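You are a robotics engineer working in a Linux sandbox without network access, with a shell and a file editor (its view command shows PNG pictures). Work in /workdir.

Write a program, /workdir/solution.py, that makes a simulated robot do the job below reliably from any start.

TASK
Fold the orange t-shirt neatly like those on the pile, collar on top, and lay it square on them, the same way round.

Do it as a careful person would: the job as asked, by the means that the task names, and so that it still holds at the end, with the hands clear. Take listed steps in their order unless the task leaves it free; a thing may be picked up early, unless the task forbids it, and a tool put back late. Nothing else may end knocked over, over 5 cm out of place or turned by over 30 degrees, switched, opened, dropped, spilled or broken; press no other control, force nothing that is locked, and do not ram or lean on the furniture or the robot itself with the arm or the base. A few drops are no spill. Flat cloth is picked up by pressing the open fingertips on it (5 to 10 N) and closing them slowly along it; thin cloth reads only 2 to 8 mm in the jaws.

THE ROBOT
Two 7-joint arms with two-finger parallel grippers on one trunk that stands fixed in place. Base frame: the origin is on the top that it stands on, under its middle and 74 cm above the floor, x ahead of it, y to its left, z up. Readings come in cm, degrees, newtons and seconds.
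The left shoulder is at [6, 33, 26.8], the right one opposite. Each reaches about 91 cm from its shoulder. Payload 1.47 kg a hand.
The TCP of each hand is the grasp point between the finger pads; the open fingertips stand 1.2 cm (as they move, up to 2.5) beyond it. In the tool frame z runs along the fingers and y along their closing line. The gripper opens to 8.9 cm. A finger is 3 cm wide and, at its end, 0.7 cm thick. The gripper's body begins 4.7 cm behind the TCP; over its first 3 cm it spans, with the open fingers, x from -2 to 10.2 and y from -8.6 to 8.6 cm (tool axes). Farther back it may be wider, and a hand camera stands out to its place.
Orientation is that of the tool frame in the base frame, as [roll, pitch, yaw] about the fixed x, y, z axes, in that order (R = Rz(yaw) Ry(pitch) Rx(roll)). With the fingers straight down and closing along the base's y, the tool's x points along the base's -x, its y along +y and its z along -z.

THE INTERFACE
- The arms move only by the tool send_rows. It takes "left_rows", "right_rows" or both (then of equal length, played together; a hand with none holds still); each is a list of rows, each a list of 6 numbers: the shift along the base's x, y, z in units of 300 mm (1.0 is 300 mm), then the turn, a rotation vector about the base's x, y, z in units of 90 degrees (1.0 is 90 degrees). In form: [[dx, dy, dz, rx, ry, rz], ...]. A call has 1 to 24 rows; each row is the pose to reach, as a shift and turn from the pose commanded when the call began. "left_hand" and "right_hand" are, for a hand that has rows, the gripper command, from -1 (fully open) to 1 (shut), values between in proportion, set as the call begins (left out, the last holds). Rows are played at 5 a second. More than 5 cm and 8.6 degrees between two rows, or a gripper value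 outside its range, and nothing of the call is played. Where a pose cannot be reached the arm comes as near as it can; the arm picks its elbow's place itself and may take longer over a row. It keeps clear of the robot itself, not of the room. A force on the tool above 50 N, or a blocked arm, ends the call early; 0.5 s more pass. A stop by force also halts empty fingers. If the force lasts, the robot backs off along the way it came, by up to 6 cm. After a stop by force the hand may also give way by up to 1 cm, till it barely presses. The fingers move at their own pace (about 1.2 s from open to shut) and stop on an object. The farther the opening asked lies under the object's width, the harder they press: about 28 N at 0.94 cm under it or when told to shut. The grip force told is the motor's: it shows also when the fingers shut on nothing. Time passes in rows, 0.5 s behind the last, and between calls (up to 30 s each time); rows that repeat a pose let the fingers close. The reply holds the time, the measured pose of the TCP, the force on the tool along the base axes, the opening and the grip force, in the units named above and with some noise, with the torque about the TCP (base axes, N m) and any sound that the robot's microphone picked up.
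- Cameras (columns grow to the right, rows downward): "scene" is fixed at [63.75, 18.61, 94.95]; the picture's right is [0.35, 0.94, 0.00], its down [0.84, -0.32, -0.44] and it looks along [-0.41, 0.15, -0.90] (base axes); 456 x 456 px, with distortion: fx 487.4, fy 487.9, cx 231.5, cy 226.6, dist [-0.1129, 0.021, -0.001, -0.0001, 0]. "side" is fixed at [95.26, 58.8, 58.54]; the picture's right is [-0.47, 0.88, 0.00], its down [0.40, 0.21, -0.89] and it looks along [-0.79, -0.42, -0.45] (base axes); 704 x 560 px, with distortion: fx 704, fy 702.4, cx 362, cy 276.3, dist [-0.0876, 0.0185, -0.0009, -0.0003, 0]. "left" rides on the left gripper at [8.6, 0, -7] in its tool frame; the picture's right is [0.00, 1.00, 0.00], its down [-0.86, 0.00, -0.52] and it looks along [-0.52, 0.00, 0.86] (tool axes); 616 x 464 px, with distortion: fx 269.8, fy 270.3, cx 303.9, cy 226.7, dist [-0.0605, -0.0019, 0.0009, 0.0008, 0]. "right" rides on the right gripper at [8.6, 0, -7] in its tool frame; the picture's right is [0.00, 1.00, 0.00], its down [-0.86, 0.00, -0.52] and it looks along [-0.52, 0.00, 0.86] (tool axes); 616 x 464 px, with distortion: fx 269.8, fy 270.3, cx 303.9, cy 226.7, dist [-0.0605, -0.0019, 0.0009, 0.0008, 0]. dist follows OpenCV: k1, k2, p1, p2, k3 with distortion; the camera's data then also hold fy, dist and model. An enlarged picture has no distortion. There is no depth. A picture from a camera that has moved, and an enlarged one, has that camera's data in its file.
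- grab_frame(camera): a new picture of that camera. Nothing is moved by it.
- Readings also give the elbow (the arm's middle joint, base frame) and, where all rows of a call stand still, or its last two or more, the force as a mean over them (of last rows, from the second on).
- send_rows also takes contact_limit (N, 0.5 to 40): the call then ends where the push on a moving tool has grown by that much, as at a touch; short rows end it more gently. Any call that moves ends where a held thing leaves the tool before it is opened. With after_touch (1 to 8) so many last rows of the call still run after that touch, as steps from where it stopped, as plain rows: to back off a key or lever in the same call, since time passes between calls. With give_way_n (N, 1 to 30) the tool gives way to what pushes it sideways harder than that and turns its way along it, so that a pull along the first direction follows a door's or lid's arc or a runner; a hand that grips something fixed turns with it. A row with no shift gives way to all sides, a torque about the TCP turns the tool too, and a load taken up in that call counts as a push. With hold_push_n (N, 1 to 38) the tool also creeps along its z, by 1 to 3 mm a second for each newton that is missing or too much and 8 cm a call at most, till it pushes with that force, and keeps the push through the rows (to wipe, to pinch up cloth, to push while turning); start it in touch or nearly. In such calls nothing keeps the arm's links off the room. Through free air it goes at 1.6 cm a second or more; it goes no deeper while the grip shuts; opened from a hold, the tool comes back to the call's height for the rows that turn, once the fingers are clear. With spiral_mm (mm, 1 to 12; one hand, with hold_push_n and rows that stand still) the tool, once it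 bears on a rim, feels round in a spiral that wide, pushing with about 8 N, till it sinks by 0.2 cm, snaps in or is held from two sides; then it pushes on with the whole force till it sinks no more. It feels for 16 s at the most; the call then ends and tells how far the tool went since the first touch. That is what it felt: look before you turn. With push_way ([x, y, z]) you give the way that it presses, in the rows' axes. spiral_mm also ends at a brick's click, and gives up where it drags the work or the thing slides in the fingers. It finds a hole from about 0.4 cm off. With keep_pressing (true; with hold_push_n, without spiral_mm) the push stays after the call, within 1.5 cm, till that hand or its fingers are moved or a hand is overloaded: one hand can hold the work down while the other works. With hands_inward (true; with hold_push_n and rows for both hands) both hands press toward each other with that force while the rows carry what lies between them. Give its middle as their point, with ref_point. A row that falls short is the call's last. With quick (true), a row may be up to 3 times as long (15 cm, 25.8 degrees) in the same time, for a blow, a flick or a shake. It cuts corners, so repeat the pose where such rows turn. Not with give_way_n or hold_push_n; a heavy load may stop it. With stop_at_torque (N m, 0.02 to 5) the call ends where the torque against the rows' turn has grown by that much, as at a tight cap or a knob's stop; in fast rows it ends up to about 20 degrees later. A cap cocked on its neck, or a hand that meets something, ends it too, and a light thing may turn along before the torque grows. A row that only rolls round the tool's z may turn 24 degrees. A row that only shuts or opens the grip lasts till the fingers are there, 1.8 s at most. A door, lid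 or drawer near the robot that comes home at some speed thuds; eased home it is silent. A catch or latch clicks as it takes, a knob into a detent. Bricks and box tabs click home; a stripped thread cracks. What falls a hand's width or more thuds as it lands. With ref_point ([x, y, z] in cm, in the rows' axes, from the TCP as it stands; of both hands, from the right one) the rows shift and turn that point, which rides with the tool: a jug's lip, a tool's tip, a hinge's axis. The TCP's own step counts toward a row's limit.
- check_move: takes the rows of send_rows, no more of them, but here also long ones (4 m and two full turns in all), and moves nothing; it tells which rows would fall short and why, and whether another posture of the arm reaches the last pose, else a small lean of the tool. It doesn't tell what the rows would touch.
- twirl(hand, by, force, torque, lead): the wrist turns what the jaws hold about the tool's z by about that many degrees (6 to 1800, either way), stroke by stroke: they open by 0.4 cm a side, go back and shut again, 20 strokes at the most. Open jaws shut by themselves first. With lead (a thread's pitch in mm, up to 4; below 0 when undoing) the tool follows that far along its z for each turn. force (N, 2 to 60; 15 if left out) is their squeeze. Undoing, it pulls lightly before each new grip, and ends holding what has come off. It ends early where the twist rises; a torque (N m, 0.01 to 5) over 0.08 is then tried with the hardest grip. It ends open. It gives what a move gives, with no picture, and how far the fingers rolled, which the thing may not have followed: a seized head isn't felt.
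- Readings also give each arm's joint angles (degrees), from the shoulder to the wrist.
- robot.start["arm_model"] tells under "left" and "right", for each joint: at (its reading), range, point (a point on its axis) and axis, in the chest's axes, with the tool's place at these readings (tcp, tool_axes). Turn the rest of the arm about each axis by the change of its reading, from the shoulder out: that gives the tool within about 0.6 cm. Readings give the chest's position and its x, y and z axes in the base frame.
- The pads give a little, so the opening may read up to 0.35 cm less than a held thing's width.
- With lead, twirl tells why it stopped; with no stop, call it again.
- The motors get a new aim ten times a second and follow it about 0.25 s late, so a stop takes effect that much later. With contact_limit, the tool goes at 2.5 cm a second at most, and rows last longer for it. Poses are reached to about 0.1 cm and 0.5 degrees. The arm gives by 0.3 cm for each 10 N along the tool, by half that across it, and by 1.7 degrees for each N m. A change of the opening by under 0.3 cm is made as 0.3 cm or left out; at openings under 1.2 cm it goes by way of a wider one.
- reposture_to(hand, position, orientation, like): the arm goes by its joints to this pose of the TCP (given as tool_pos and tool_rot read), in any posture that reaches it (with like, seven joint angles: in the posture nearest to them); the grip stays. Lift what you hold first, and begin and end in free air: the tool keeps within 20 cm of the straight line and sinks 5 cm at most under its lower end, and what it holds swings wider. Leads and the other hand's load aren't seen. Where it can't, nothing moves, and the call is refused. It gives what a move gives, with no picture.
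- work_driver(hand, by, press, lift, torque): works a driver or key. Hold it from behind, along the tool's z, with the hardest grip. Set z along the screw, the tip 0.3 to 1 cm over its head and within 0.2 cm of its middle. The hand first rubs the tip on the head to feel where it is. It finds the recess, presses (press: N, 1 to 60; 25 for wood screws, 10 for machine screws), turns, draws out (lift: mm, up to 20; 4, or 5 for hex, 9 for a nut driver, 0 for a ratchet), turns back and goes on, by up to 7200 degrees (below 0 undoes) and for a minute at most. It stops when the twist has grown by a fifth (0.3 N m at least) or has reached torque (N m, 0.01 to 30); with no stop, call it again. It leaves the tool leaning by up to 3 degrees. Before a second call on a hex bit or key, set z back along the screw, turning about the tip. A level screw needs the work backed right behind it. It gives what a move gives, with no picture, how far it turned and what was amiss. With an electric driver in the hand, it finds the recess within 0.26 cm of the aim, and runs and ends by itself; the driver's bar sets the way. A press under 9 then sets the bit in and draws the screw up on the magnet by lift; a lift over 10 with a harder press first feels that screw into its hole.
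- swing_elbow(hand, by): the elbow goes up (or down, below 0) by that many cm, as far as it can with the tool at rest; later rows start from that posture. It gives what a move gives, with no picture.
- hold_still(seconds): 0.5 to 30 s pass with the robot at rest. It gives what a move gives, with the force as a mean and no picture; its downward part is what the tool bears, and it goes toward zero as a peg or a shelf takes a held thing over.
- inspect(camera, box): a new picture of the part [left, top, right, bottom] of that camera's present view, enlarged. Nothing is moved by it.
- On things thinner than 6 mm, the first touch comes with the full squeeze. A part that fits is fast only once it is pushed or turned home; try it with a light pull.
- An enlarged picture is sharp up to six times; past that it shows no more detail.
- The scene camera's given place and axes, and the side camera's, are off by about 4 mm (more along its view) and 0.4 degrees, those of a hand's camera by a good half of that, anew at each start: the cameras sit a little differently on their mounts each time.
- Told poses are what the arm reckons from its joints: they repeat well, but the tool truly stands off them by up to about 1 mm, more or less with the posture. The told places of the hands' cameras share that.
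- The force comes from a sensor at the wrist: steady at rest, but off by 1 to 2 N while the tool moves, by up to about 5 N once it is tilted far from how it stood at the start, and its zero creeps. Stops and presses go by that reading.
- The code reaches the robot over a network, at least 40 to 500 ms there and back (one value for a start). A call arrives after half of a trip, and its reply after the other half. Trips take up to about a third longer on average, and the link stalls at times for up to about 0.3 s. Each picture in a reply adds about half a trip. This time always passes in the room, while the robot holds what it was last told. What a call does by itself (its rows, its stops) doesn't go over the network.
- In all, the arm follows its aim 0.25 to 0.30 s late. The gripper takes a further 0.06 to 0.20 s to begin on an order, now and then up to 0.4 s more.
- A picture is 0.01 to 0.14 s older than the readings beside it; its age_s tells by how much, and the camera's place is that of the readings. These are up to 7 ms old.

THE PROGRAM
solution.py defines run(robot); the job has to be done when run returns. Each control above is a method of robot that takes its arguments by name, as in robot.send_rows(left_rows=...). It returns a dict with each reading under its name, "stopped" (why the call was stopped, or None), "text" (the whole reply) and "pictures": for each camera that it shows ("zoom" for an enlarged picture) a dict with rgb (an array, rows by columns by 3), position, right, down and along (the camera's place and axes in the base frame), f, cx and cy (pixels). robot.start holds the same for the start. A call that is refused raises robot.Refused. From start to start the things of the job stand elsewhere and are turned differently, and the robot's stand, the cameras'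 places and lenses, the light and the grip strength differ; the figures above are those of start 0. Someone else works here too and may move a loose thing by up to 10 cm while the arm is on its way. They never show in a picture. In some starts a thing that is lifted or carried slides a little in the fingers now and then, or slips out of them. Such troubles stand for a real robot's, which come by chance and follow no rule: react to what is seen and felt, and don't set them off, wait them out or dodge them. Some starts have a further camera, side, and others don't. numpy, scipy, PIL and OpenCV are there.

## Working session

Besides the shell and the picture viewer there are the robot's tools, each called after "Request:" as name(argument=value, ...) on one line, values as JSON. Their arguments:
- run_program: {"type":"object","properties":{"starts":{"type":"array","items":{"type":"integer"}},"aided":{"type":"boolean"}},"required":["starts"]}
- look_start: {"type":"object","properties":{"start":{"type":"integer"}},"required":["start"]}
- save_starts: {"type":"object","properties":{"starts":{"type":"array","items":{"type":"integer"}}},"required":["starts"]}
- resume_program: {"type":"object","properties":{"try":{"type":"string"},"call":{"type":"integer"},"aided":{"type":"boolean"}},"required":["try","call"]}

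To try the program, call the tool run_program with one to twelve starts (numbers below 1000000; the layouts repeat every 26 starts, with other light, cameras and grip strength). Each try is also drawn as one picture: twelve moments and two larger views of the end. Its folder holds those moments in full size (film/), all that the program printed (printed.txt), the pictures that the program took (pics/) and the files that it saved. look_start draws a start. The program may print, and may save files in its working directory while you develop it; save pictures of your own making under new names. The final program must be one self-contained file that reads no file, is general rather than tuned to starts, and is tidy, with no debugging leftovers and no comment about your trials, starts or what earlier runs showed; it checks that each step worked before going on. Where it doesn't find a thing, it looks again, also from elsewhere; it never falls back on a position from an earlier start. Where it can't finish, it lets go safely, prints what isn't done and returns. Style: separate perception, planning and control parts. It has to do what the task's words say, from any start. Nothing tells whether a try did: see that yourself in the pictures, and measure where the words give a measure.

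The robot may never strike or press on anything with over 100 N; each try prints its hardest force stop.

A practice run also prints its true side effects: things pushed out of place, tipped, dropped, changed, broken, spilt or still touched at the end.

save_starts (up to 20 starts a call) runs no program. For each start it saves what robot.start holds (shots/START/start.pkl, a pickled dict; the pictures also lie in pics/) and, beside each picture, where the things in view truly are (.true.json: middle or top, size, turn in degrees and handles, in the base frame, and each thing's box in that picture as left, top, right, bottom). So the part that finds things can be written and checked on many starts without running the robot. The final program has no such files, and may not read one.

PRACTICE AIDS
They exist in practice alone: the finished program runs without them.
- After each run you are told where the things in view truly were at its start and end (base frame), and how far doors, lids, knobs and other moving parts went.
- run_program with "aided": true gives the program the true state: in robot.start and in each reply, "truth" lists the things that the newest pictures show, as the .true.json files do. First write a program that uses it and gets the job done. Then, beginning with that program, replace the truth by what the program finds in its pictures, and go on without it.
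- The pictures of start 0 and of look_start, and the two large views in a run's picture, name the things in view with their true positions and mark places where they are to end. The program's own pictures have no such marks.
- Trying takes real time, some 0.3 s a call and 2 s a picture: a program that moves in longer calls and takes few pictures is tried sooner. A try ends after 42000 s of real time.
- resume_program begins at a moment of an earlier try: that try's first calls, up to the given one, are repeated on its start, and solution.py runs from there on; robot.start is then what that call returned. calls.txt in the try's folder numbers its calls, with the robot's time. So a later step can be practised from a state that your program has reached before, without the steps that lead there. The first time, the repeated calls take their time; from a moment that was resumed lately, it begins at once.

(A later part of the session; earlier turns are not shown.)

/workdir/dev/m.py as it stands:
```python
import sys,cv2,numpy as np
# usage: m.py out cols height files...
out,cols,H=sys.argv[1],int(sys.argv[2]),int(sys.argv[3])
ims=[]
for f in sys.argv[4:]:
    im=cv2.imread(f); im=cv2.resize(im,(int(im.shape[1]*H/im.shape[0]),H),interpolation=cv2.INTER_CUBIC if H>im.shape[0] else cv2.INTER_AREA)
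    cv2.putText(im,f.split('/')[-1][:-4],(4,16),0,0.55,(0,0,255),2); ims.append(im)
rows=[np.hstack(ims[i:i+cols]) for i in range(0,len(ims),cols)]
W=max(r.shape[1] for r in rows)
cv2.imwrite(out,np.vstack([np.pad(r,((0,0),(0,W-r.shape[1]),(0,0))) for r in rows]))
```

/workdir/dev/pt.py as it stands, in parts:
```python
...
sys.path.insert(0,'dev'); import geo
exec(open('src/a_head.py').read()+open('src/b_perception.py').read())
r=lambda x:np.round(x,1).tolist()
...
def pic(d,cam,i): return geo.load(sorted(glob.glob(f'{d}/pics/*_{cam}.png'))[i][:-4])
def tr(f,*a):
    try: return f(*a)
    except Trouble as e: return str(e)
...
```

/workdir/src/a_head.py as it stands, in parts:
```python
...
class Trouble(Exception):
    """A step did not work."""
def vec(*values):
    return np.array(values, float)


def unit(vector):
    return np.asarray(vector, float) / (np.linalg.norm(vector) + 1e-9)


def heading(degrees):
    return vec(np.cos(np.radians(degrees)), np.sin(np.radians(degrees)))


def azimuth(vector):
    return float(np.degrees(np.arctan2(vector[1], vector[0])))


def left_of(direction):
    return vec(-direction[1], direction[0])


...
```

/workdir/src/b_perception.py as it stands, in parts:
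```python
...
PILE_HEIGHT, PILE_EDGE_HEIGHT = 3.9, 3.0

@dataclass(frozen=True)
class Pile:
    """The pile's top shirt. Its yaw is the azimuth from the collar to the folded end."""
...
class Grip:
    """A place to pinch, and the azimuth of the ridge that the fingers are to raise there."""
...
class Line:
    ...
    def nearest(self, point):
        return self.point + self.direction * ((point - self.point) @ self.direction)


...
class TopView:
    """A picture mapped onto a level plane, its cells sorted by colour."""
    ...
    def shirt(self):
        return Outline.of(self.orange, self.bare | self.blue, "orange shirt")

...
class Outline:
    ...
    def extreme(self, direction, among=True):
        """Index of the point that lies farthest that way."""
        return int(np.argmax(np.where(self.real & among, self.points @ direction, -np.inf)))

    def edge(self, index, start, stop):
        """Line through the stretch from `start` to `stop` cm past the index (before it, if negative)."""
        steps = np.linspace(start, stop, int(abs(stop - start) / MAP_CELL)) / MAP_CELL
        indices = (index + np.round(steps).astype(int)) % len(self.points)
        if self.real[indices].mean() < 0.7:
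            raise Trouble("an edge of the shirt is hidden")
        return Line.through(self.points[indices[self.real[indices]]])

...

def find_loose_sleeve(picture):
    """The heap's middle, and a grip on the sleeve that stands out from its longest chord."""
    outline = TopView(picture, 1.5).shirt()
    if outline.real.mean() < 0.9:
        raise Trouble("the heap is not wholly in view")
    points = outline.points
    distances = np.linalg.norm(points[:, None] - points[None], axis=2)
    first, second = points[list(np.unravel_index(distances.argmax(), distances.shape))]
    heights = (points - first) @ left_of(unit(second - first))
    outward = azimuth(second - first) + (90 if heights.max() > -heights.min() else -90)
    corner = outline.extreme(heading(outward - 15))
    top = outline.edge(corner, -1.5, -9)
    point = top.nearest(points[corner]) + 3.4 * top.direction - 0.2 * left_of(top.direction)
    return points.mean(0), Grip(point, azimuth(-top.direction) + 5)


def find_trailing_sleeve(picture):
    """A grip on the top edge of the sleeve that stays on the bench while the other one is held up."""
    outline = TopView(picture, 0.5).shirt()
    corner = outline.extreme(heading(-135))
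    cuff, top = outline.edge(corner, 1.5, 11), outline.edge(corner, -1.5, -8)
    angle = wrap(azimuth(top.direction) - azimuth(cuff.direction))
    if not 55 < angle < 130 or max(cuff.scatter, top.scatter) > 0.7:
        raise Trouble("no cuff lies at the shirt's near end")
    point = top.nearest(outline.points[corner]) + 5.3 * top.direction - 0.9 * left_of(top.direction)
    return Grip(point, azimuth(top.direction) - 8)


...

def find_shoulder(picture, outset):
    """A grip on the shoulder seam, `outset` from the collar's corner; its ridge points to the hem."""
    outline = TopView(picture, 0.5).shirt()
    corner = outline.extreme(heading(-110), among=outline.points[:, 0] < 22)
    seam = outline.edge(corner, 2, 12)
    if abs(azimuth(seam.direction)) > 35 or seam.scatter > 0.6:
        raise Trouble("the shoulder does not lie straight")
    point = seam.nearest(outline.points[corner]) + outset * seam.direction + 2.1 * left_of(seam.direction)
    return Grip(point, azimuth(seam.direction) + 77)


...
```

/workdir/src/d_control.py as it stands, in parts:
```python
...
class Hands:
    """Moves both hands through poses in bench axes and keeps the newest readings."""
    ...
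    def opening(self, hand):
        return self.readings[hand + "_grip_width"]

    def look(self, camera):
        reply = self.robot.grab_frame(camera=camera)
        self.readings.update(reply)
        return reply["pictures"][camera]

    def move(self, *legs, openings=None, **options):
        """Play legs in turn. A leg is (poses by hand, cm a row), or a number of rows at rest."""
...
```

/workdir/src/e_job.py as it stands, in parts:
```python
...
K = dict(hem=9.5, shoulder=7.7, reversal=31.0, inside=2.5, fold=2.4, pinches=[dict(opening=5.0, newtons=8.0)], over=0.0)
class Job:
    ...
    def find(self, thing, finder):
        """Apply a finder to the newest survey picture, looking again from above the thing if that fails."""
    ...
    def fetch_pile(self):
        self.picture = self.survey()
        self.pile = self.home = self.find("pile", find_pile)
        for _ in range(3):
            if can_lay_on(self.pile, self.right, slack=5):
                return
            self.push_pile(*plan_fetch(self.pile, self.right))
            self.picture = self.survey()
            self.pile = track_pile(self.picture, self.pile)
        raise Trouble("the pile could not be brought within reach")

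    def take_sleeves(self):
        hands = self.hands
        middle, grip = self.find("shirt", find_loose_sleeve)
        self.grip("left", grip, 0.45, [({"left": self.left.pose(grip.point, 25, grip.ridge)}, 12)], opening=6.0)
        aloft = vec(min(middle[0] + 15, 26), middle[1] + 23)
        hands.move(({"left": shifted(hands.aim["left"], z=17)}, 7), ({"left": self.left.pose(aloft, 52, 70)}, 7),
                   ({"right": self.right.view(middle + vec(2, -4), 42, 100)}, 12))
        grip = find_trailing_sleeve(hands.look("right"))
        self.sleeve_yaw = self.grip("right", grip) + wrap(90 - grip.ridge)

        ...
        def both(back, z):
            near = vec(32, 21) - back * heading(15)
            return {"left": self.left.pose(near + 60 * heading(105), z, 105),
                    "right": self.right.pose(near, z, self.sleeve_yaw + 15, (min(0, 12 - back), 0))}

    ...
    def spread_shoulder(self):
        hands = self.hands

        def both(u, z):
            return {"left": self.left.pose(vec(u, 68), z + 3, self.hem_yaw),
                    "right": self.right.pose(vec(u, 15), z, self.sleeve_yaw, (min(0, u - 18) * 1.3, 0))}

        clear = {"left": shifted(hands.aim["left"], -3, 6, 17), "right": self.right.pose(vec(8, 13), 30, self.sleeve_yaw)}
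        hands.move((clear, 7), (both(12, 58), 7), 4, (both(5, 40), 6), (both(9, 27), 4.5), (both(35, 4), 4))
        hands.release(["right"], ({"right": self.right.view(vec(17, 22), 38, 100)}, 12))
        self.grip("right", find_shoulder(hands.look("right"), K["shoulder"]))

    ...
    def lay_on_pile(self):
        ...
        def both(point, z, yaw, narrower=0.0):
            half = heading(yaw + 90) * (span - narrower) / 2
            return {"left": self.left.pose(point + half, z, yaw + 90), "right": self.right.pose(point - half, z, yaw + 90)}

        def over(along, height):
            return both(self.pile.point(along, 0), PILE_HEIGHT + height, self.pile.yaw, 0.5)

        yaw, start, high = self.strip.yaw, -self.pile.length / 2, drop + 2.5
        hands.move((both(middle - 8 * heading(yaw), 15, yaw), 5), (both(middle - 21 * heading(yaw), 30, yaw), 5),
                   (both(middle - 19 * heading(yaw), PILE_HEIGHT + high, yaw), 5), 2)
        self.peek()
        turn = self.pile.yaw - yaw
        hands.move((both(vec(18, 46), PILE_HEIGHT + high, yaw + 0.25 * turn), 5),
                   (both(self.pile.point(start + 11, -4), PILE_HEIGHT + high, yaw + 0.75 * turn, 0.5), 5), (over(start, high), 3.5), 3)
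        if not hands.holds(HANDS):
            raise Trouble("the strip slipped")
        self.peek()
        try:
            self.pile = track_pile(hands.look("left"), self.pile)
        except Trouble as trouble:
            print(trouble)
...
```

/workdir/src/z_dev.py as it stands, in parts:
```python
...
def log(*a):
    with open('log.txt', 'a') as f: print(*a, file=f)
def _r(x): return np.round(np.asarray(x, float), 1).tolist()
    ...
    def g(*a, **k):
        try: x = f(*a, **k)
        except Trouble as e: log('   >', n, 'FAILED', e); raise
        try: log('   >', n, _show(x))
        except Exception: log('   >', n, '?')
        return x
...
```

View /workdir/out/b.png

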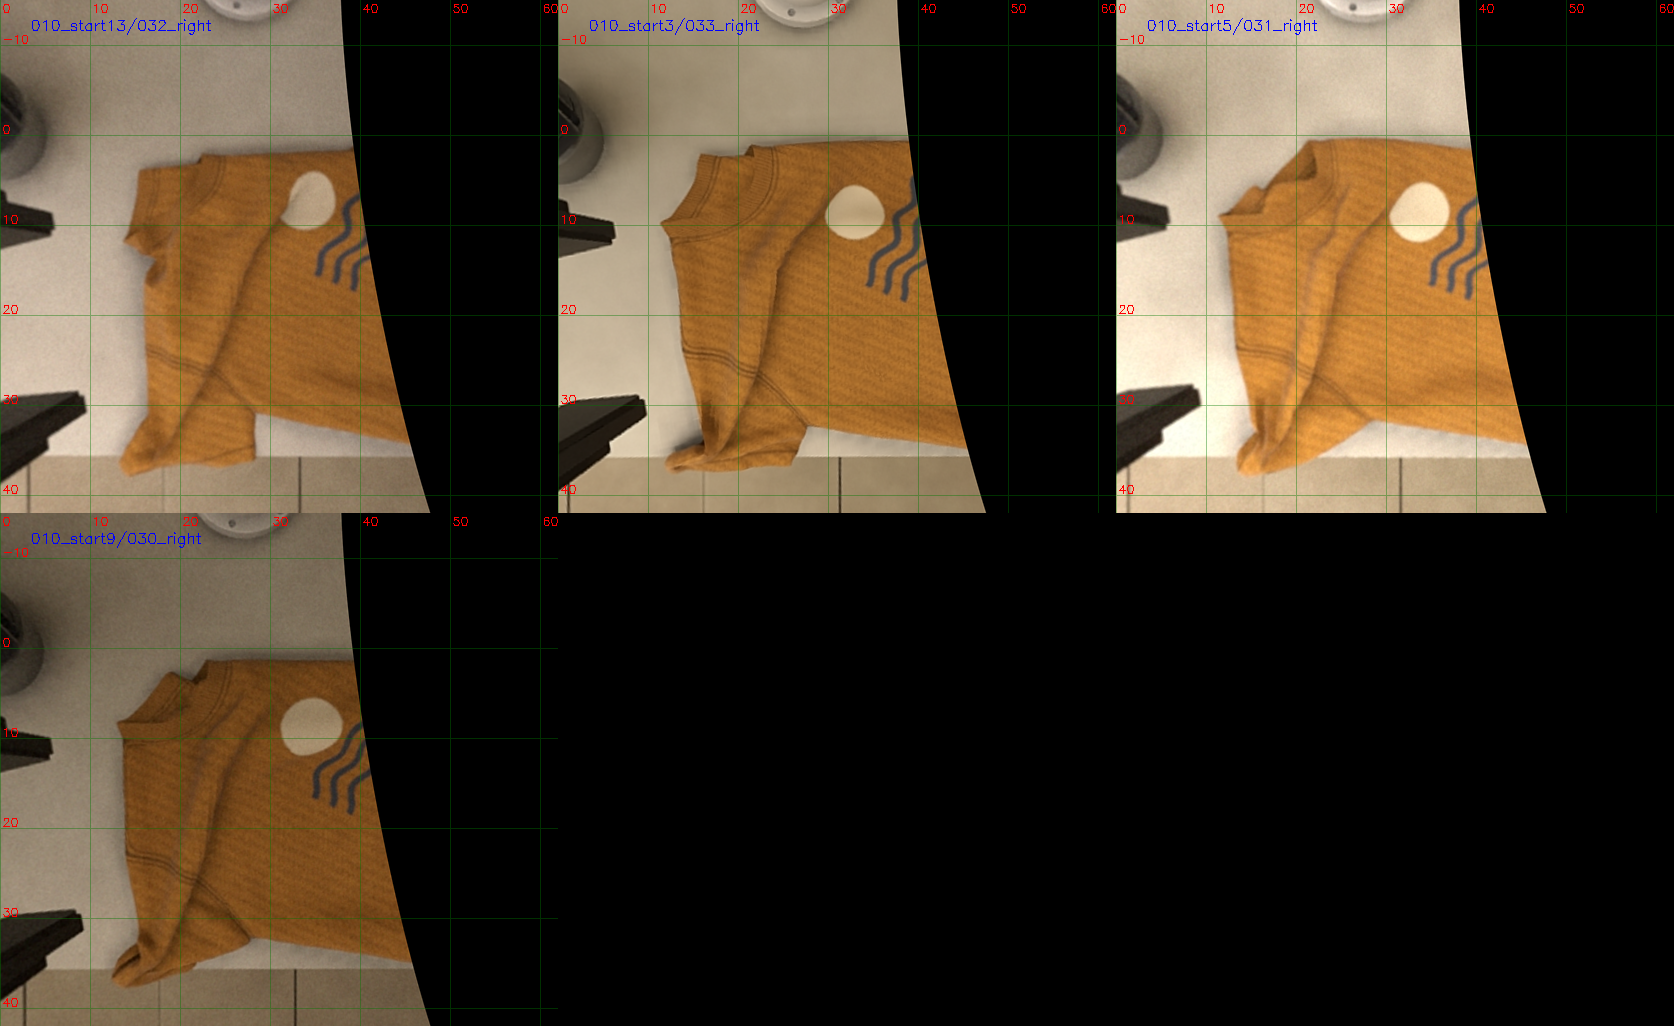

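View /workdir/out/a.png

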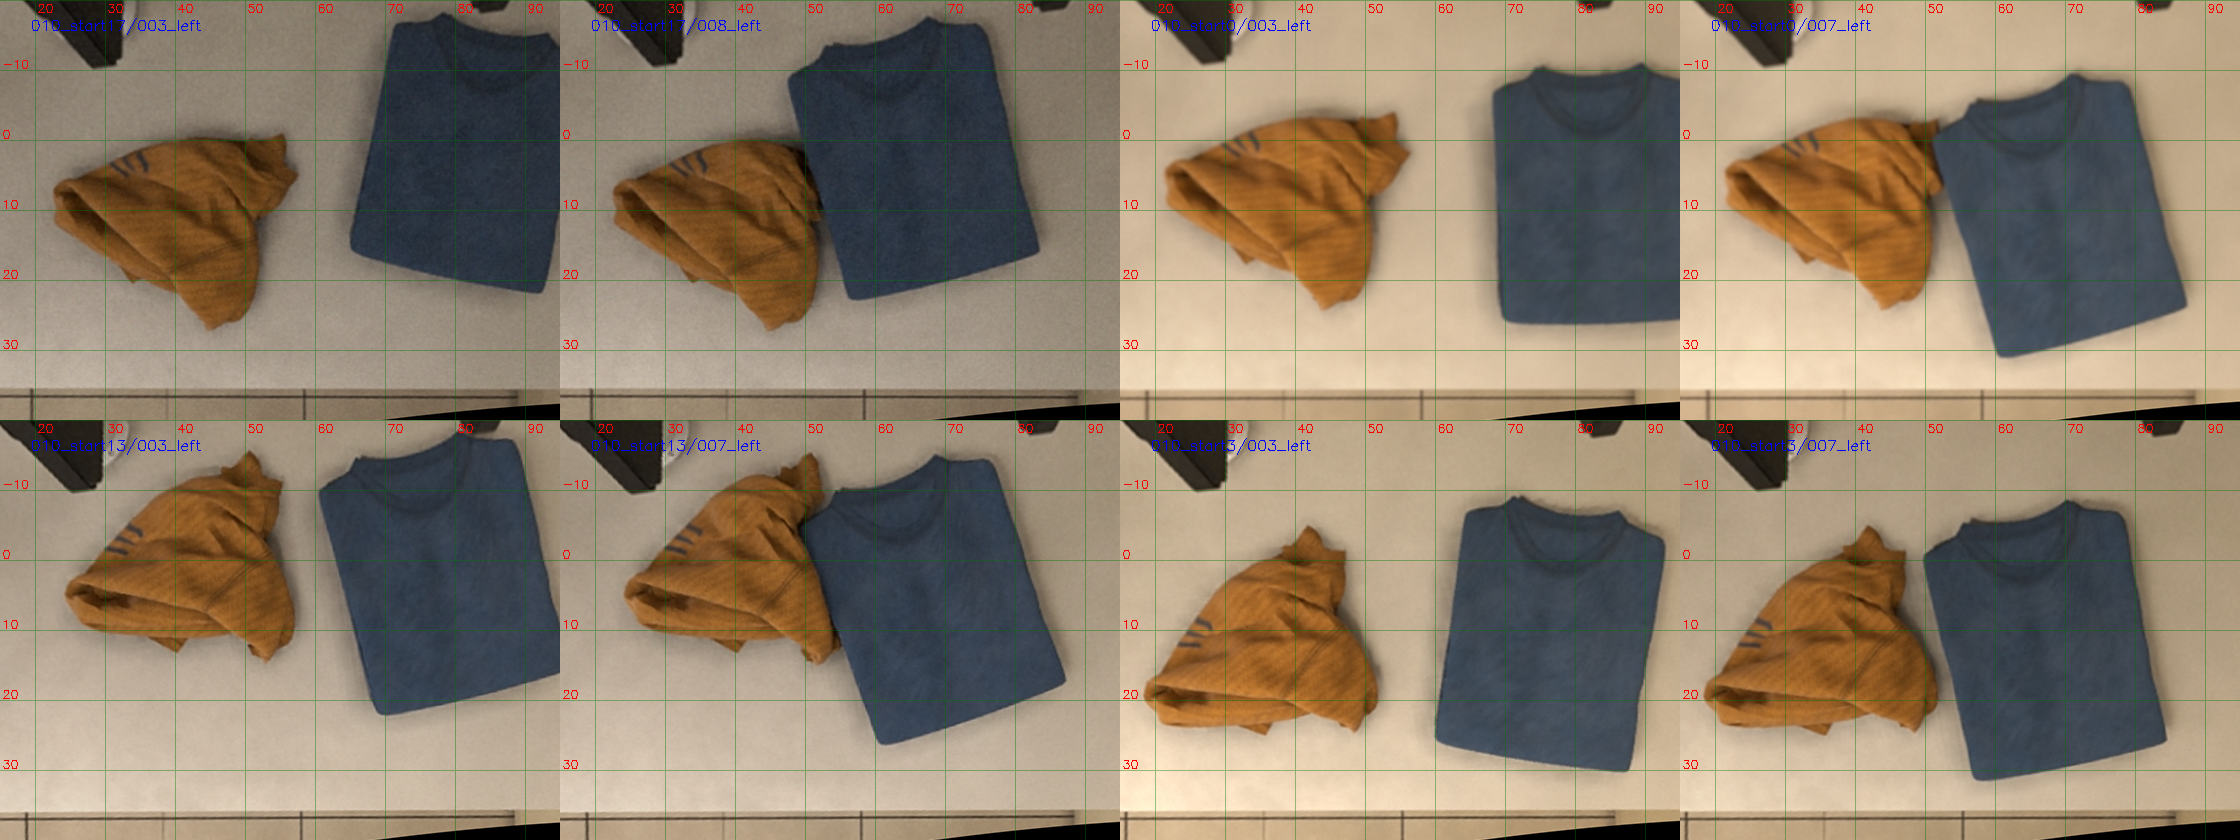

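```bash
cd /workdir && python3 - <<'E'
import re
p='src/b_perception.py'; s=open(p).read()
a=s.index('def find_loose_sleeve'); b=s.index('def find_trailing_sleeve')
s=s[:a]+'''def find_sleeve_side(picture):
    """The azimuth in which a sleeve stands out from the heap's longest chord."""
    points = heap_outline(picture).points
    distances = np.linalg.norm(points[:, None] - points[None], axis=2)
    first, second = points[list(np.unravel_index(distances.argmax(), distances.shape))]
    heights = (points - first) @ left_of(unit(second - first))
    return azimuth(second - first) + (90 if heights.max() > -heights.min() else -90)


def heap_outline(picture):
    outline = TopView(picture, 1.5).shirt()
    if outline.real.mean() < 0.8:
        raise Trouble("the heap is not wholly in view")
    return outline


def find_loose_sleeve(picture, side):
    """The heap's middle, and a grip on the top edge of the sleeve on that side."""
    outline = heap_outline(picture)
    corner = outline.extreme(heading(side - 15))
    top = outline.edge(corner, -1.5, -9)
    point = top.nearest(outline.points[corner]) + 3.4 * top.direction - 0.2 * left_of(top.direction)
    return outline.points.mean(0), Grip(point, azimuth(-top.direction) + 5)


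'''+s[b:]
a=s.index('def find_shoulder'); b=s.index('@dataclass(frozen=True)\nclass Strip')
s=s[:a]+'''def find_shoulder(picture, outset, cuff):
    """A grip on the shoulder seam between the collar and the point where the cuff was let go."""
    outline = TopView(picture, 0.5).shirt()
    corner = outline.extreme(heading(-110), among=outline.points[:, 0] < cuff[0] - 13)
    seam = min((outline.edge(corner, start, start + 11) for start in (2, 5, 8)), key=lambda line: line.scatter)
    if abs(azimuth(seam.direction)) > 35 or seam.scatter > 0.6:
        raise Trouble("the shoulder does not lie straight")
    by_collar = seam.nearest(outline.points[corner]) + outset * seam.direction
    by_cuff = seam.nearest(cuff) - (26.2 - outset) * seam.direction
    return Grip((by_collar + by_cuff) / 2 + 2.1 * left_of(seam.direction), azimuth(seam.direction) + 77)


'''+s[b:]
open(p,'w').write(s)
p='src/e_job.py'; s=open(p).read()
s=s.replace('''        self.pile = self.home = self.find("pile", find_pile)
''','''        self.pile = self.home = self.find("pile", find_pile)
        self.sleeve_side = self.find("shirt", find_sleeve_side)
''')
s=s.replace('self.find("shirt", find_loose_sleeve)','self.find("shirt", lambda picture: find_loose_sleeve(picture, self.sleeve_side))')
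s=s.replace('find_shoulder(hands.look("right"), K["shoulder"])','find_shoulder(hands.look("right"), K["shoulder"], vec(35, 15))')
s=s.replace('''        hands.move((both(middle - 8 * heading(yaw), 15, yaw), 5), (both(middle - 21 * heading(yaw), 30, yaw), 5),
                   (both(middle - 19 * heading(yaw), PILE_HEIGHT + high, yaw), 5), 2)
''','''        hands.move((both(middle - 4 * heading(yaw), 15, yaw), 4), (both(middle - 6 * heading(yaw), 30, yaw), 4),
                   (both(middle - 5 * heading(yaw), PILE_HEIGHT + high, yaw), 4), 2)
''')
s=s.replace('''        hands.move((both(vec(18, 46), PILE_HEIGHT + high, yaw + 0.25 * turn), 5),''','''        hands.move((both(vec(17, 47), PILE_HEIGHT + high, yaw + 0.25 * turn), 4),''')
open(p,'w').write(s)
E
cat dev/pt.py | head -30; cat dev/build.py; cat dev/lrun.py | head -60
```

```text
import sys,glob,json,re,time,numpy as np,cv2
sys.path.insert(0,'dev'); import geo
exec(open('src/a_head.py').read()+open('src/b_perception.py').read())
r=lambda x:np.round(x,1).tolist()
def truth(k):
    T={}
    for f in glob.glob(f'shots/{k%26}/pics/*.true.json'):
        for t in json.load(open(f))['things']: T['o' if 'orange' in t['name'] else 'top' if t['centre'][2]>2 else 'low']=t
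    return T
def pic(d,cam,i): return geo.load(sorted(glob.glob(f'{d}/pics/*_{cam}.png'))[i][:-4])
def tr(f,*a):
    try: return f(*a)
    except Trouble as e: return str(e)
if __name__=='__main__':
  for d in sorted(glob.glob('runs/00[47]_*')):
    k=int(d.split('start')[1]); T=truth(k); p=pic(d,'left',1); print(d); t0=time.time()
    P=tr(find_pile,p); t0=time.time()-t0
    if isinstance(P,str) or 'top' not in T: print('  pile',P)
    else:
        c=(BENCH_AXES.T@T['top']['centre'])[:2]; a=T['top']['yaw']-45; Q=Pile(c,a,28.6,37.2); print('  pile fold-mid err',r(Q.local(P.point(P.length/2,0))-vec(18.6,0)),'yaw',r(P.yaw-a),'size',r([P.width,P.length]),'t %.2f'%t0)
    A=(BENCH_AXES.T@T['o']['own_corners'][2])[:2]; C=(BENCH_AXES.T@T['o']['centre'])[:2]; rot=azimuth(A-C)-azimuth([13.6,-6.2]); pA=A+heading(rot)*-2.6+heading(rot+90)*-.9
    g=tr(find_loose_sleeve,p); print('  A',g if isinstance(g,str) else (r([(g[1].point-pA)@heading(rot),(g[1].point-pA)@heading(rot+90)]),r(g[1].ridge-rot),r(g[0]-C)))
    if '007' in d:
        L=open(d+'/log.txt').read(); pr=re.findall(r'\] press.*\n +l \[([^\]]*)\].*\n +r \[([^\]]*)\]',L)
        g=tr(find_trailing_sleeve,pic(d,'right',2)); print('  B',g if isinstance(g,str) else (r(g.point),r(g.ridge)),pr[1][1])
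        g=tr(find_hem,pic(d,'left',2),9.6); print('  H',g if isinstance(g,str) else (r(g.point),r(g.ridge)),pr[2][0])
        if k!=5:
            g=tr(find_shoulder,pic(d,'right',3),7.7); print('  S',g if isinstance(g,str) else (r(g.point),r(g.ridge)),pr[3][1])
            g=tr(find_strip,pic(d,'right',4)); print('  strip',g if isinstance(g,str) else (r(g.yaw),r(g.collar),r(g.length),[tr(lambda y:r(g.width(y)),y) for y in(8,20,36)]))
import pickle,glob,sys,os
s=''.join(open(f).read() for f in sorted(glob.glob('/workdir/src/[a-y]_*.py')))
if sys.argv[1:]!=['final']:
    V=eval(open('/workdir/dev/variants.py').read())
    KE={k:list(pickle.load(open(f'/workdir/shots/{k}/start.pkl','rb'))['left_tool_pos']) for k in V}
    s+=open('/workdir/src/z_dev.py').read().replace('KEYS = {}',f'KEYS = {KE}').replace('VARIANTS = {}',f'VARIANTS = {V}')
open('/workdir/solution.py','w').write(s); compile(s,'s','exec'); print(len(s.split('\n')),'lines')
# local run of solution.py: lrun.py start [key=value ...]
import sys,os,pickle,time,traceback,numpy as np
sys.path.insert(0,'/workdir/dev')
from world import *
k=int(sys.argv[1]); opt={a.split('=')[0]:eval(a.split('=')[1]) for a in sys.argv[2:]}; tag=opt.pop('tag',k); src=opt.pop('src','/workdir/solution.py'); cols=opt.pop('cols',7)
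s=Sim(k,**{'c':1.8,**opt}); X=pickle.load(open('/workdir/dev/heap.pk','rb'))[:,:3].astype(float); A=X[s.c.at(*TIP)]*[1,1,0]; C=X.mean(0)*[1,1,0]
rA=np.array(s.heap['own_corners'][2])*[1,1,0]; rC=np.array(s.heap['centre'])*[1,1,0]; az=lambda d:np.degrees(np.arctan2(d[1],d[0]))
s.c.X[:,:3]=(X-A)@rz(az(rA-rC)-az(A-C)).T+rA+(rA-rC)*.15
d=f'/tmp/l{tag}'; os.makedirs(d,exist_ok=True); os.chdir(d); open('log.txt','w').close()
s.begin(); g={'__name__':'__main__'}; exec(compile(open(src).read(),src,'exec'),g); N=[0,0]
tick=s.tick
def tick2(aim,dt=.02):
    tick(aim,dt); H=s.H['left']; L=(H.p-s.pc)@s.pR
    if H.p[2]<3 and H.w>8 and abs(L[1])<18 and 13<abs(L[0])<15.5:
        d=(15.5-abs(L[0]))*-np.sign(L[0]); old=(s.pc.copy(),s.pR.copy()); s.pc=s.pc+s.pR[:,0]*d; a=np.degrees(np.arctan2(H.R[1,0],H.R[0,0])); a0=np.degrees(np.arctan2(s.pR[1,0],s.pR[0,0])); da=(a-a0+90)%180-90; s.pR=rz(a0+da)
        s.pile=dict(s.pile,centre=[*s.pc[:2],2.9],yaw=a0+da); s.__dict__.pop('fixed',None); X=s.c.X[:,:3]
        if X[:,2].min()>2: s.c.X[:,:3]=(X-old[0])@old[1]@s.pR.T+s.pc
s.tick=tick2
def tk(b,what):
    N[0]+=1
    if isinstance(what,dict): cv2.imwrite(f'{N[0]:03d}.png',what['rgb'][:,:,::-1]); return
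    if what=='take_sleeves' and not N[1]:
        N[1]=1
        L=s.H['left']; p=np.array(s.heap['own_corners'][3])+UV(3,2); e=(L.p-p); e/=np.linalg.norm(e); n=np.cross(e*[1,1,0],EZ); n/=np.linalg.norm(n); U=s.c.U
        s.c.W[:]=s.c.W0; s.c.V[:]=0; s.c.since=1e9; Lh=np.linalg.norm((L.p-p)[:2]); eh=np.cross(EZ,n); t=(U[:,0]+35.8); hgt=np.clip(t-16,0,None)/53.3*(L.p[2]-1); run=np.where(t<16,t,16+(t-16)/53.3*(Lh-16))
        s.c.X[:,:3]=p*[1,1,0]+np.outer(run,eh)+np.outer(U[:,1]-12,n)+np.outer(hgt+.5,EZ)+np.outer(.14*U[:,2],np.array([0,0,1.]))-np.outer(.14*U[:,2]*(t>16),eh)
        L.pin=np.where(np.hypot(U[:,0]-33.3,U[:,1]-12.5)<2.2)[0]; L.L0=(s.c.X[L.pin,:3]-L.p)@L.R; L.w0=L.w+1e-3; L.tent=False; s.c.W[L.pin]=0; L.L0[:,1]*=5; s.wait(2.5); b.readings.update(s.reply())
    if 'press' not in what and 'survey' not in what and 'pinch' not in what: s.snap(what)
g['take']=tk
g['find_loose_sleeve']=lambda p:((TAB.T@rC)[:2],g['Grip']((TAB.T@s.pt(TIP[0]-2,TIP[1]))[:2],45))
g['find_trailing_sleeve']=lambda p:g['Grip']((TAB.T@s.pt(2.5-TIP[0],TIP[1]))[:2],70)
def soft(name,f):
    o=g[name]
    def h(*a):
        try: return o(*a)
        except g['Trouble'] as e: print('  (truth for',name,e,')'); return f(*a)
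    g[name]=h
soft('find_hem',lambda p,i:g['Grip']((TAB.T@s.pt(i-HW,LEN-2))[:2],15))
soft('find_shoulder',lambda p,i:g['Grip']((TAB.T@s.pt(-15,4.5))[:2],77))
try: g['run'](s)
except Exception: traceback.print_exc()
print(tag,'t',round(s.t),s.score()); pickle.dump(s.c.X,open('X.pk','wb')); sheet([cv2.resize(f,None,fx=.72,fy=.72,interpolation=cv2.INTER_AREA) for f in s.film],f'/workdir/out/l{tag}.png',cols)
```

```bash
cd /workdir && sed -i "s/g\['find_loose_sleeve'\]=lambda p:/g['find_sleeve_side']=lambda p:45; g['find_loose_sleeve']=lambda p,*a:/; s/soft('find_shoulder',lambda p,i:/soft('find_shoulder',lambda p,*i:/" dev/lrun.py && cat >> src/z_dev.py <<'E'
_rows0 = Hands._rows
def _drows(s, hands, legs):
    rows = _rows0(s, hands, legs)
    for h in hands:
        y = [s.aim[h][3]] + [r[h][3] for r in rows]
        if np.ptp(y) > 150 and s.opening(h) < 1: log('   !! big turn', h, _r(y))
    return rows
Hands._rows = _drows
E
cat > dev/variants.py <<'E'
(lambda P1,P2,P3,P4,P5:{
 0:dict(pinches=[P1]),
 3:dict(pinches=[P2]),
 5:dict(pinches=[P3],inside=3.0),
 13:dict(pinches=[P4],inside=3.0),
 17:dict(pinches=[P2],inside=3.5),
 9:dict(pinches=[P5],inside=2.0),
 7:dict(pinches=[P1],inside=1.6),
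 16:dict(pinches=[P3],inside=1.6),
})(dict(opening=5.0,newtons=8.0),dict(opening=8.9,newtons=7.0,hold=True),dict(opening=7.0,newtons=9.0,follow=.3),dict(opening=6.0,newtons=9.0,hold=True),dict(opening=4.0,newtons=9.0))
E
python3 dev/build.py && (timeout 500 python3 dev/lrun.py 3 c=1.5 | tail -5; tail -14 /tmp/l3/log.txt | cut -c1-220; grep '!!' /tmp/l3/log.txt)
python3 - <<'E'
import sys; sys.path.insert(0,'dev')
from pt import *
for k in (0,3,5,9,13,17):
    d=f'runs/010_start{k}'; side=find_sleeve_side(pic(d,'left',1)); m,g=find_loose_sleeve(pic(d,'left',2),side); print(k,r(side),r(g.point),r(g.ridge), end=' ')
    if k in(3,5,9,13): g=find_shoulder(pic(d,'right',2),7.7,vec(35,15)); print('S',r(g.point),r(g.ridge),end='')
    print()
E
```

```text
859 lines
the folded shirt is not wholly in view
overhangs [ 0.2  4.6  6.8 -0.8]
3 t 89 {'x': (np.float64(-5.5), np.float64(0.1)), 'y': (np.float64(-4.2), np.float64(0.2)), 'size': (30.7, 43.1), 'ang': 13.0, 'fill': np.float64(0.795), 'neck': [-2.9, 17.0, 4.9], 'top': 14.5}
t=69.6 lay_on_pile | l [10.5,43.8,45.0] L0 off0.2 F[0.0,0.0,0.0] w0.6 el-22 | r [32.2,43.3,45.0] L18 off0.2 F[0.0,0.0,0.0] w0.6 el35 
t=73.7 lay_on_pile | l [-10.2,76.3,45.0] L0 off0.2 F[0.0,0.0,0.0] w0.6 el-16 | r [-7.2,55.3,45.0] L59 off0.2 F[0.0,0.0,0.0] w0.6 el23 
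   look left  own [[-3.4,62.1,31.3],[-6.4,75.0,29.8],[-7.6,71.1,15.5],[-11.5,66.1,16.4]] neck [-14.4,59.8,10.4] top 49.1 top [10.1,68.4] 8
   > track_pile Pile [10.5, 68.4] 8.0 29.5x38.0
t=78.8 lay_on_pile | l [26.3,81.4,8.1] L3 off0.2 F[0.0,0.0,0.0] w0.6 el-1 | r [29.3,60.4,8.1] L26 off0.2 F[0.0,0.0,0.0] w0.6 el34 
t=81.7 lay_on_pile/release | l [8.4,67.2,37.0] L17 off0.2 F[0.0,0.0,0.0] w4.5 el-18 | r [30.0,10.0,36.2] L0 off0.2 F[0.0,0.0,0.0] w4.5 el11 
   look left  own [[14.8,64.5,5.0],[23.7,82.7,4.0],[1.6,74.5,4.1],[-0.6,65.8,7.2]] neck [-6.6,64.5,4.9] top 14.5 top [10.1,68.4] 8
   > overhangs FAILED the folded shirt is not wholly in view
   > plan_return 7.7 -17.0
t=87.0 return_pile/push_pile | l [-1.8,58.8,17.3] L16 off0.2 F[0.0,0.0,0.0] w8.9 el-18 
t=88.5 return_pile | l [8.5,74.8,37.0] L17 off0.2 F[0.0,0.0,0.0] w8.9 el-16 
   look left  own [[14.1,69.7,4.8],[27.1,85.1,4.0],[3.1,82.2,4.1],[-1.1,73.8,7.6]] neck [-7.0,74.2,4.9] top 14.5 top [10.2,74.6] -8
   > overhangs [0.2, 4.6, 6.8, -0.8]
real 73
0 12.4 [21.1, 42.1] 50.4 
3 42.5 [22.7, 45.9] 78.4 S [16.7, 15.3] 82.0
5 3.7 [25.8, 35.2] 43.7 S [16.4, 14.8] 81.9
9 28.3 [21.9, 42.8] 63.2 S [16.2, 15.8] 78.9
13 28.8 [12.8, 49.4] 54.3 S [14.2, 18.1] 77.8
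17 11.7 [24.0, 42.8] 50.8 
```

```bash
cd /workdir && python3 - <<'E'
p='src/b_perception.py'; s=open(p).read()
s=s.replace("corner = outline.extreme(heading(-110), among=outline.points[:, 0] < cuff[0] - 13)","corner = outline.extreme(heading(-100), among=np.abs(cuff[0] - outline.points[:, 0] - 25) < 5)")
open(p,'w').write(s)
E
python3 dev/build.py; python3 - <<'E'
import sys; sys.path.insert(0,'dev')
from pt import *
for k in (3,5,9,13):
    d=f'runs/010_start{k}'
    g=find_shoulder(pic(d,'right',2),7.7,vec(35,15)); print('S',r(g.point),r(g.ridge))
for d in sorted(glob.glob('runs/007*')):
    g=tr(find_shoulder,pic(d,'right',3),7.7,vec(35,15)); print(d, g)
E
```

```text
859 lines
S [16.7, 15.3] 82.0
S [16.5, 14.8] 82.0
S [16.2, 15.8] 78.9
S [17.6, 18.0] 78.9
runs/007_start0 Grip(point=array([15.93591408, 16.6000012 ]), ridge=76.9999699436919)
runs/007_start13 Grip(point=array([15.76466469, 17.2962402 ]), ridge=73.31970525642879)
runs/007_start16 Grip(point=array([16.34777048, 17.34999993]), ridge=76.99998494464604)
runs/007_start3 Grip(point=array([16.0172686 , 15.70438339]), ridge=78.68553762209078)
runs/007_start5 Grip(point=array([18.14964593,  7.86146586]), ridge=92.13300478528424)
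runs/007_start7 Grip(point=array([15.9669612 , 18.38526144]), ridge=72.4756297162681)
```

Request:
run_program(starts=[0,3,5,13,17,9,7,16], aided=true)

```text
start 0: the program ran to its end; ended at 114 s after 47 calls; force stops 0; side effects: none; picture: runs/011_start0/film.png
truly, at the start (base frame, cm): orange t-shirt middle [34.5, 21.6, 2.8], its own corners (two of the hem, then the upper outer ends) [[44.0, 19.1, 0.1], [38.3, 29.2, 1.8], [48.1, 15.4, 0.1], [20.0, 16.0, 0.1]], the middle of its top edge [33.9, 37.6, 1.3], 18% lying open; folded t-shirt middle [63.4, 52.5, 2.9], turned 47.0 degrees; folded t-shirt middle [62.5, 54.2, 0.9], turned 44.0 degrees
truly, at the end (base frame, cm): orange t-shirt middle [65.0, 52.1, 5.5], its own corners (two of the hem, then the upper outer ends) [[51.3, 53.3, 4.1], [69.0, 69.7, 0.2], [60.7, 62.8, 4.0], [56.3, 56.8, 4.5]], the middle of its top edge [49.1, 62.3, 4.1], 29% lying open; folded t-shirt middle [63.7, 52.2, 2.9], turned 46.0 degrees; folded t-shirt middle [62.5, 53.6, 0.9], turned 45.0 degrees
overhangs [ 1.9  0.4 -0.   3.3]
overhangs [ 2.   0.3 -0.3  3. ]

start 3: the program ran to its end; ended at 121 s after 48 calls; force stops 0; side effects: none; picture: runs/011_start3/film.png
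truly, at the start (base frame, cm): orange t-shirt middle [36.3, 16.6, 2.8], its own corners (two of the hem, then the upper outer ends) [[45.6, 19.6, 0.1], [35.3, 25.0, 1.8], [51.0, 18.7, 0.1], [27.1, 4.0, 0.1]], the middle of its top edge [27.1, 29.7, 1.3], 18% lying open; folded t-shirt middle [60.8, 46.6, 2.9], turned 36.0 degrees; folded t-shirt middle [60.5, 48.4, 0.9], turned 34.0 degrees
truly, at the end (base frame, cm): orange t-shirt middle [63.5, 43.2, 5.4], its own corners (two of the hem, then the upper outer ends) [[52.1, 47.0, 4.1], [62.9, 58.9, 4.4], [59.6, 52.7, 4.9], [53.5, 47.9, 4.0]], the middle of its top edge [53.4, 60.2, 4.1], 31% lying open; folded t-shirt middle [60.9, 45.3, 2.9], turned 36.0 degrees; folded t-shirt middle [60.4, 47.1, 0.9], turned 35.0 degrees
overhangs [0.6 2.3 1.5 3. ]
overhangs [0.3 2.7 1.6 2.8]

start 5: the program ran to its end; ended at 110 s after 49 calls; force stops 0; side effects: none; picture: runs/011_start5/film.png
truly, at the start (base frame, cm): orange t-shirt middle [34.0, 15.5, 2.8], its own corners (two of the hem, then the upper outer ends) [[43.0, 11.5, 0.1], [39.0, 22.4, 1.8], [46.4, 7.2, 0.1], [18.8, 12.3, 0.1]], the middle of its top edge [36.0, 31.4, 1.3], 18% lying open; folded t-shirt middle [57.4, 43.3, 2.9], turned 53.0 degrees; folded t-shirt middle [56.1, 44.2, 0.9], turned 50.0 degrees
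truly, at the end (base frame, cm): orange t-shirt middle [59.6, 44.1, 5.3], its own corners (two of the hem, then the upper outer ends) [[42.2, 38.3, 3.9], [60.3, 57.8, 4.4], [54.1, 52.5, 4.0], [48.7, 49.4, 4.6]], the middle of its top edge [44.9, 59.3, 3.5], 34% lying open; folded t-shirt middle [58.0, 43.5, 2.9], turned 51.0 degrees
overhangs [2.3 1.4 1.7 4. ]
overhangs [2.1 1.9 1.2 4.3]

start 13: the program ran to its end; ended at 121 s after 50 calls; force stops 0; side effects: none; picture: runs/011_start13/film.png
truly, at the start (base frame, cm): orange t-shirt middle [32.2, 28.9, 2.8], its own corners (two of the hem, then the upper outer ends) [[41.9, 30.5, 0.1], [32.6, 37.4, 1.8], [47.2, 28.7, 0.1], [21.3, 17.9, 0.1]], the middle of its top edge [25.2, 43.3, 1.3], 18% lying open; folded t-shirt middle [55.8, 53.5, 2.9], turned 59.0 degrees; folded t-shirt middle [54.7, 54.5, 0.9], turned 56.0 degrees
truly, at the end (base frame, cm): orange t-shirt middle [57.4, 52.5, 5.5], its own corners (two of the hem, then the upper outer ends) [[45.3, 50.9, 4.8], [53.8, 67.5, 5.0], [51.9, 59.5, 4.0], [46.5, 55.4, 4.0]], the middle of its top edge [39.2, 61.3, 3.9], 31% lying open; folded t-shirt middle [56.0, 52.7, 2.9], turned 59.0 degrees; folded t-shirt middle [54.7, 53.6, 0.9], turned 58.0 degrees
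overhangs [2.4 1.6 1.9 1.8]
overhangs [2.5 1.6 2.1 1.6]

start 17: the program ran to its end; ended at 103 s after 47 calls; force stops 0; side effects: ts pile was pushed out of place; picture: runs/011_start17/film.png
truly, at the start (base frame, cm): orange t-shirt middle [36.9, 19.9, 2.8], its own corners (two of the hem, then the upper outer ends) [[46.3, 17.2, 0.1], [40.8, 27.4, 1.8], [50.4, 13.4, 0.1], [22.3, 14.5, 0.1]], the middle of its top edge [36.6, 35.9, 1.3], 18% lying open; folded t-shirt middle [58.1, 55.9, 2.9], turned 33.0 degrees; folded t-shirt middle [57.7, 57.4, 0.9], turned 30.0 degrees
truly, at the end (base frame, cm): orange t-shirt middle [48.2, 44.2, 5.8], its own corners (two of the hem, then the upper outer ends) [[36.9, 40.1, 4.3], [47.8, 57.3, 4.6], [49.2, 56.3, 5.4], [37.1, 45.8, 4.7]], the middle of its top edge [29.7, 55.1, 4.6], 32% lying open; folded t-shirt middle [47.1, 43.7, 2.9], turned 60.0 degrees; folded t-shirt middle [46.0, 44.7, 0.9], turned 57.0 degrees
the folded shirt is not wholly in view
Not done: a move ended early (stopped in row 3 (left hand): the arm was blocked (forearm on something outside); the commanded pose is now the measured one)

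start 9: the program ran to its end; ended at 116 s after 50 calls; force stops 0; side effects: none; picture: runs/011_start9/film.png
truly, at the start (base frame, cm): orange t-shirt middle [33.9, 18.4, 2.8], its own corners (two of the hem, then the upper outer ends) [[43.8, 18.8, 0.1], [35.3, 26.8, 1.8], [48.7, 16.4, 0.1], [21.7, 8.8, 0.1]], the middle of its top edge [28.7, 33.6, 1.3], 18% lying open; folded t-shirt middle [64.9, 49.1, 2.9], turned 62.0 degrees; folded t-shirt middle [64.0, 50.4, 0.9], turned 59.0 degrees
truly, at the end (base frame, cm): orange t-shirt middle [66.6, 49.6, 4.8], its own corners (two of the hem, then the upper outer ends) [[50.0, 42.0, 4.1], [66.1, 64.7, 3.3], [61.5, 64.4, 4.4], [52.1, 46.2, 5.1]], the middle of its top edge [50.7, 61.9, 3.7], 34% lying open; folded t-shirt middle [65.4, 48.4, 2.9], turned 60.0 degrees; folded t-shirt middle [64.0, 49.1, 0.9], turned 57.0 degrees
the folded shirt is not wholly in view
overhangs [1.9 0.2 3.6 4.4]

start 7: the program ran to its end; ended at 116 s after 49 calls; force stops 0; side effects: none; picture: runs/011_start7/film.png
truly, at the start (base frame, cm): orange t-shirt middle [30.6, 19.4, 2.8], its own corners (two of the hem, then the upper outer ends) [[40.2, 21.4, 0.1], [30.5, 27.9, 1.8], [45.5, 19.9, 0.1], [20.2, 7.8, 0.1]], the middle of its top edge [22.8, 33.4, 1.3], 18% lying open; folded t-shirt middle [55.2, 46.0, 2.9], turned 38.0 degrees; folded t-shirt middle [55.1, 48.0, 0.9], turned 35.0 degrees
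truly, at the end (base frame, cm): orange t-shirt middle [57.5, 45.7, 5.3], its own corners (two of the hem, then the upper outer ends) [[39.1, 45.5, 4.4], [64.9, 60.0, 0.2], [55.2, 55.9, 4.1], [51.5, 50.8, 4.6]], the middle of its top edge [46.2, 62.1, 3.2], 33% lying open; folded t-shirt middle [56.2, 45.4, 2.9], turned 37.0 degrees; folded t-shirt middle [55.5, 47.1, 0.9], turned 35.0 degrees
the folded shirt is not wholly in view
overhangs [2.3 1.1 1.6 4. ]

start 16: the program ran to its end; ended at 104 s after 48 calls; force stops 0; side effects: none; picture: runs/011_start16/film.png
truly, at the start (base frame, cm): orange t-shirt middle [35.5, 18.3, 2.8], its own corners (two of the hem, then the upper outer ends) [[44.7, 15.0, 0.1], [39.9, 25.6, 1.8], [48.4, 11.0, 0.1], [20.5, 13.9, 0.1]], the middle of its top edge [36.1, 34.3, 1.3], 18% lying open; folded t-shirt middle [62.7, 48.5, 2.9], turned 35.0 degrees; folded t-shirt middle [62.4, 50.2, 0.9], turned 32.0 degrees
truly, at the end (base frame, cm): orange t-shirt middle [65.0, 46.5, 5.4], its own corners (two of the hem, then the upper outer ends) [[53.8, 49.7, 4.8], [69.9, 63.5, 3.6], [61.9, 57.4, 4.0], [56.9, 52.6, 4.0]], the middle of its top edge [52.9, 62.5, 4.1], 33% lying open; folded t-shirt middle [62.8, 48.0, 2.9], turned 34.0 degrees; folded t-shirt middle [62.5, 48.7, 0.9], turned 33.0 degrees
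overhangs [1.  2.7 1.  3.8]
overhangs [1.1 3.  1.1 3.4]
```

```bash
cd /workdir; for s in 0 3 5 13 17 9 7 16; do echo "== $s"; grep -E "find_strip|take_strip/pinch \||big turn|real" runs/011_start$s/log.txt | cut -c1-200; done; python3 dev/m.py out/a.png 4 440 $(for s in 0 3 5 13 17 9 7 16; do ls runs/011_start$s/pics/*_left.png | sed -n 7p; done)
```

```text
== 0
   > find_strip Strip yaw 90.8 collar 5.6 len 45.8 [[[5.7, 13.7], [33.0, 14.0]], [[6.3, 25.7], [32.2, 26.0]], [[5.7, 41.7], [32.5, 42.0]]][27.2, 26.0, 26.8]
t=87.8 take_strip/pinch | l [8.2,42.9,5.6] L0 off0.1 F[0.1,0.1,-0.1] w0.41 el-18 | r [30.1,43.1,5.4] L0 off0.1 F[-0.4,-0.2,-0.5] w0.41 el38 
real 6192
== 3
   > find_strip Strip yaw 91.2 collar 5.1 len 46.3 [[[7.1, 13.2], [34.7, 13.8]], [[6.7, 25.2], [34.0, 25.8]], [[6.7, 41.2], [33.8, 41.8]]][27.7, 27.2, 27.0]
t=89.6 take_strip/pinch | l [9.4,42.5,2.9] L0 off1.5 F[-0.1,-0.4,5.9] w0.78 el-15 | r [31.2,43.2,2.9] L0 off1.5 F[0.1,-1.3,7.1] w0.78 el36 
t=91.4 take_strip/pinch | l [9.2,42.5,5.8] L0 off0.1 F[0.0,-0.1,-0.1] w0.78 el-17 | r [31.3,43.0,5.6] L0 off0.3 F[0.1,0.0,-0.4] w0.78 el36 
real 6144
== 5
   > find_strip Strip yaw 90.7 collar 5.0 len 46.7 [[[6.3, 13.1], [34.2, 13.4]], [[5.8, 25.1], [33.3, 25.4]], [[6.0, 41.1], [33.5, 41.4]]][28.0, 27.5, 27.5]
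t=82.1 take_strip/pinch | l [8.9,43.1,5.1] L0 off0.1 F[0.1,0.2,-0.2] w0.68 el-16 | r [30.4,43.5,4.7] L0 off0.1 F[0.1,0.4,-0.3] w0.48 el38 
real 5701
== 13
   > find_strip Strip yaw 92.2 collar 4.4 len 46.6 [[[7.0, 12.7], [33.6, 13.7]], [[6.5, 24.7], [32.6, 25.7]], [[5.4, 40.7], [32.7, 41.7]]][26.6, 26.1, 27.3]
t=92.1 take_strip/pinch | l [8.5,42.7,3.0] L0 off0.7 F[0.8,1.3,7.6] w0.59 el-15 | r [29.8,43.6,2.8] L1 off0.7 F[0.6,0.1,9.1] w0.59 el38 
t=94.4 take_strip/pinch | l [8.3,42.5,5.7] L0 off0.3 F[0.1,0.1,-0.2] w0.55 el-18 | r [29.7,43.3,5.4] L0 off0.3 F[0.5,0.2,-0.8] w0.47 el38 
real 6252
== 17
   > find_strip Strip yaw 91.1 collar 6.1 len 45.3 [[[6.2, 14.2], [34.0, 14.7]], [[5.0, 26.2], [33.5, 26.7]], [[4.0, 42.2], [33.2, 42.7]]][27.8, 28.5, 29.3]
t=81.4 take_strip/pinch | l [7.9,43.9,2.8] L0 off1.3 F[0.2,-1.8,7.5] w0.53 el-16 | r [29.8,44.4,2.8] L0 off1.5 F[0.1,1.5,6.3] w0.65 el36 
t=82.9 take_strip/pinch | l [7.8,43.7,5.7] L0 off0.3 F[0.2,-0.6,-0.6] w0.49 el-18 | r [29.8,44.2,5.5] L0 off0.2 F[0.4,0.4,-0.1] w0.65 el36 
real 5513
== 9
   > find_strip Strip yaw 90.3 collar 4.9 len 46.6 [[[6.5, 12.9], [33.7, 13.1]], [[5.8, 24.9], [33.7, 25.1]], [[6.0, 40.9], [33.5, 41.1]]][27.2, 28.0, 27.5]
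t=90.0 take_strip/pinch | l [8.0,42.5,5.6] L0 off0.0 F[-0.2,-0.1,-0.6] w0.4 el-17 | r [31.5,42.6,5.2] L0 off0.1 F[0.1,-0.1,0.0] w0.36 el41 
real 5969
== 7
   > find_strip Strip yaw 90.4 collar 5.9 len 45.6 [[[6.0, 13.9], [33.8, 14.1]], [[5.5, 25.9], [33.3, 26.1]], [[6.0, 41.9], [33.5, 42.1]]][27.8, 27.8, 27.5]
t=88.1 take_strip/pinch | l [7.7,43.6,5.6] L0 off0.1 F[0.2,0.1,-0.5] w0.56 el-18 | r [32.0,43.7,5.2] L0 off0.1 F[0.0,0.0,0.0] w0.4 el39 
real 5777
== 16
   > find_strip Strip yaw 91.8 collar 5.0 len 46.1 [[[6.3, 13.2], [33.7, 14.0]], [[5.3, 25.1], [32.7, 26.0]], [[5.2, 41.1], [32.2, 42.0]]][27.4, 27.5, 27.1]
t=78.7 take_strip/pinch | l [6.7,43.3,5.0] L0 off0.1 F[0.8,-0.1,0.0] w0.72 el-19 | r [30.7,44.0,4.7] L0 off0.2 F[-0.1,-0.1,-0.4] w0.61 el38 
real 5635
```

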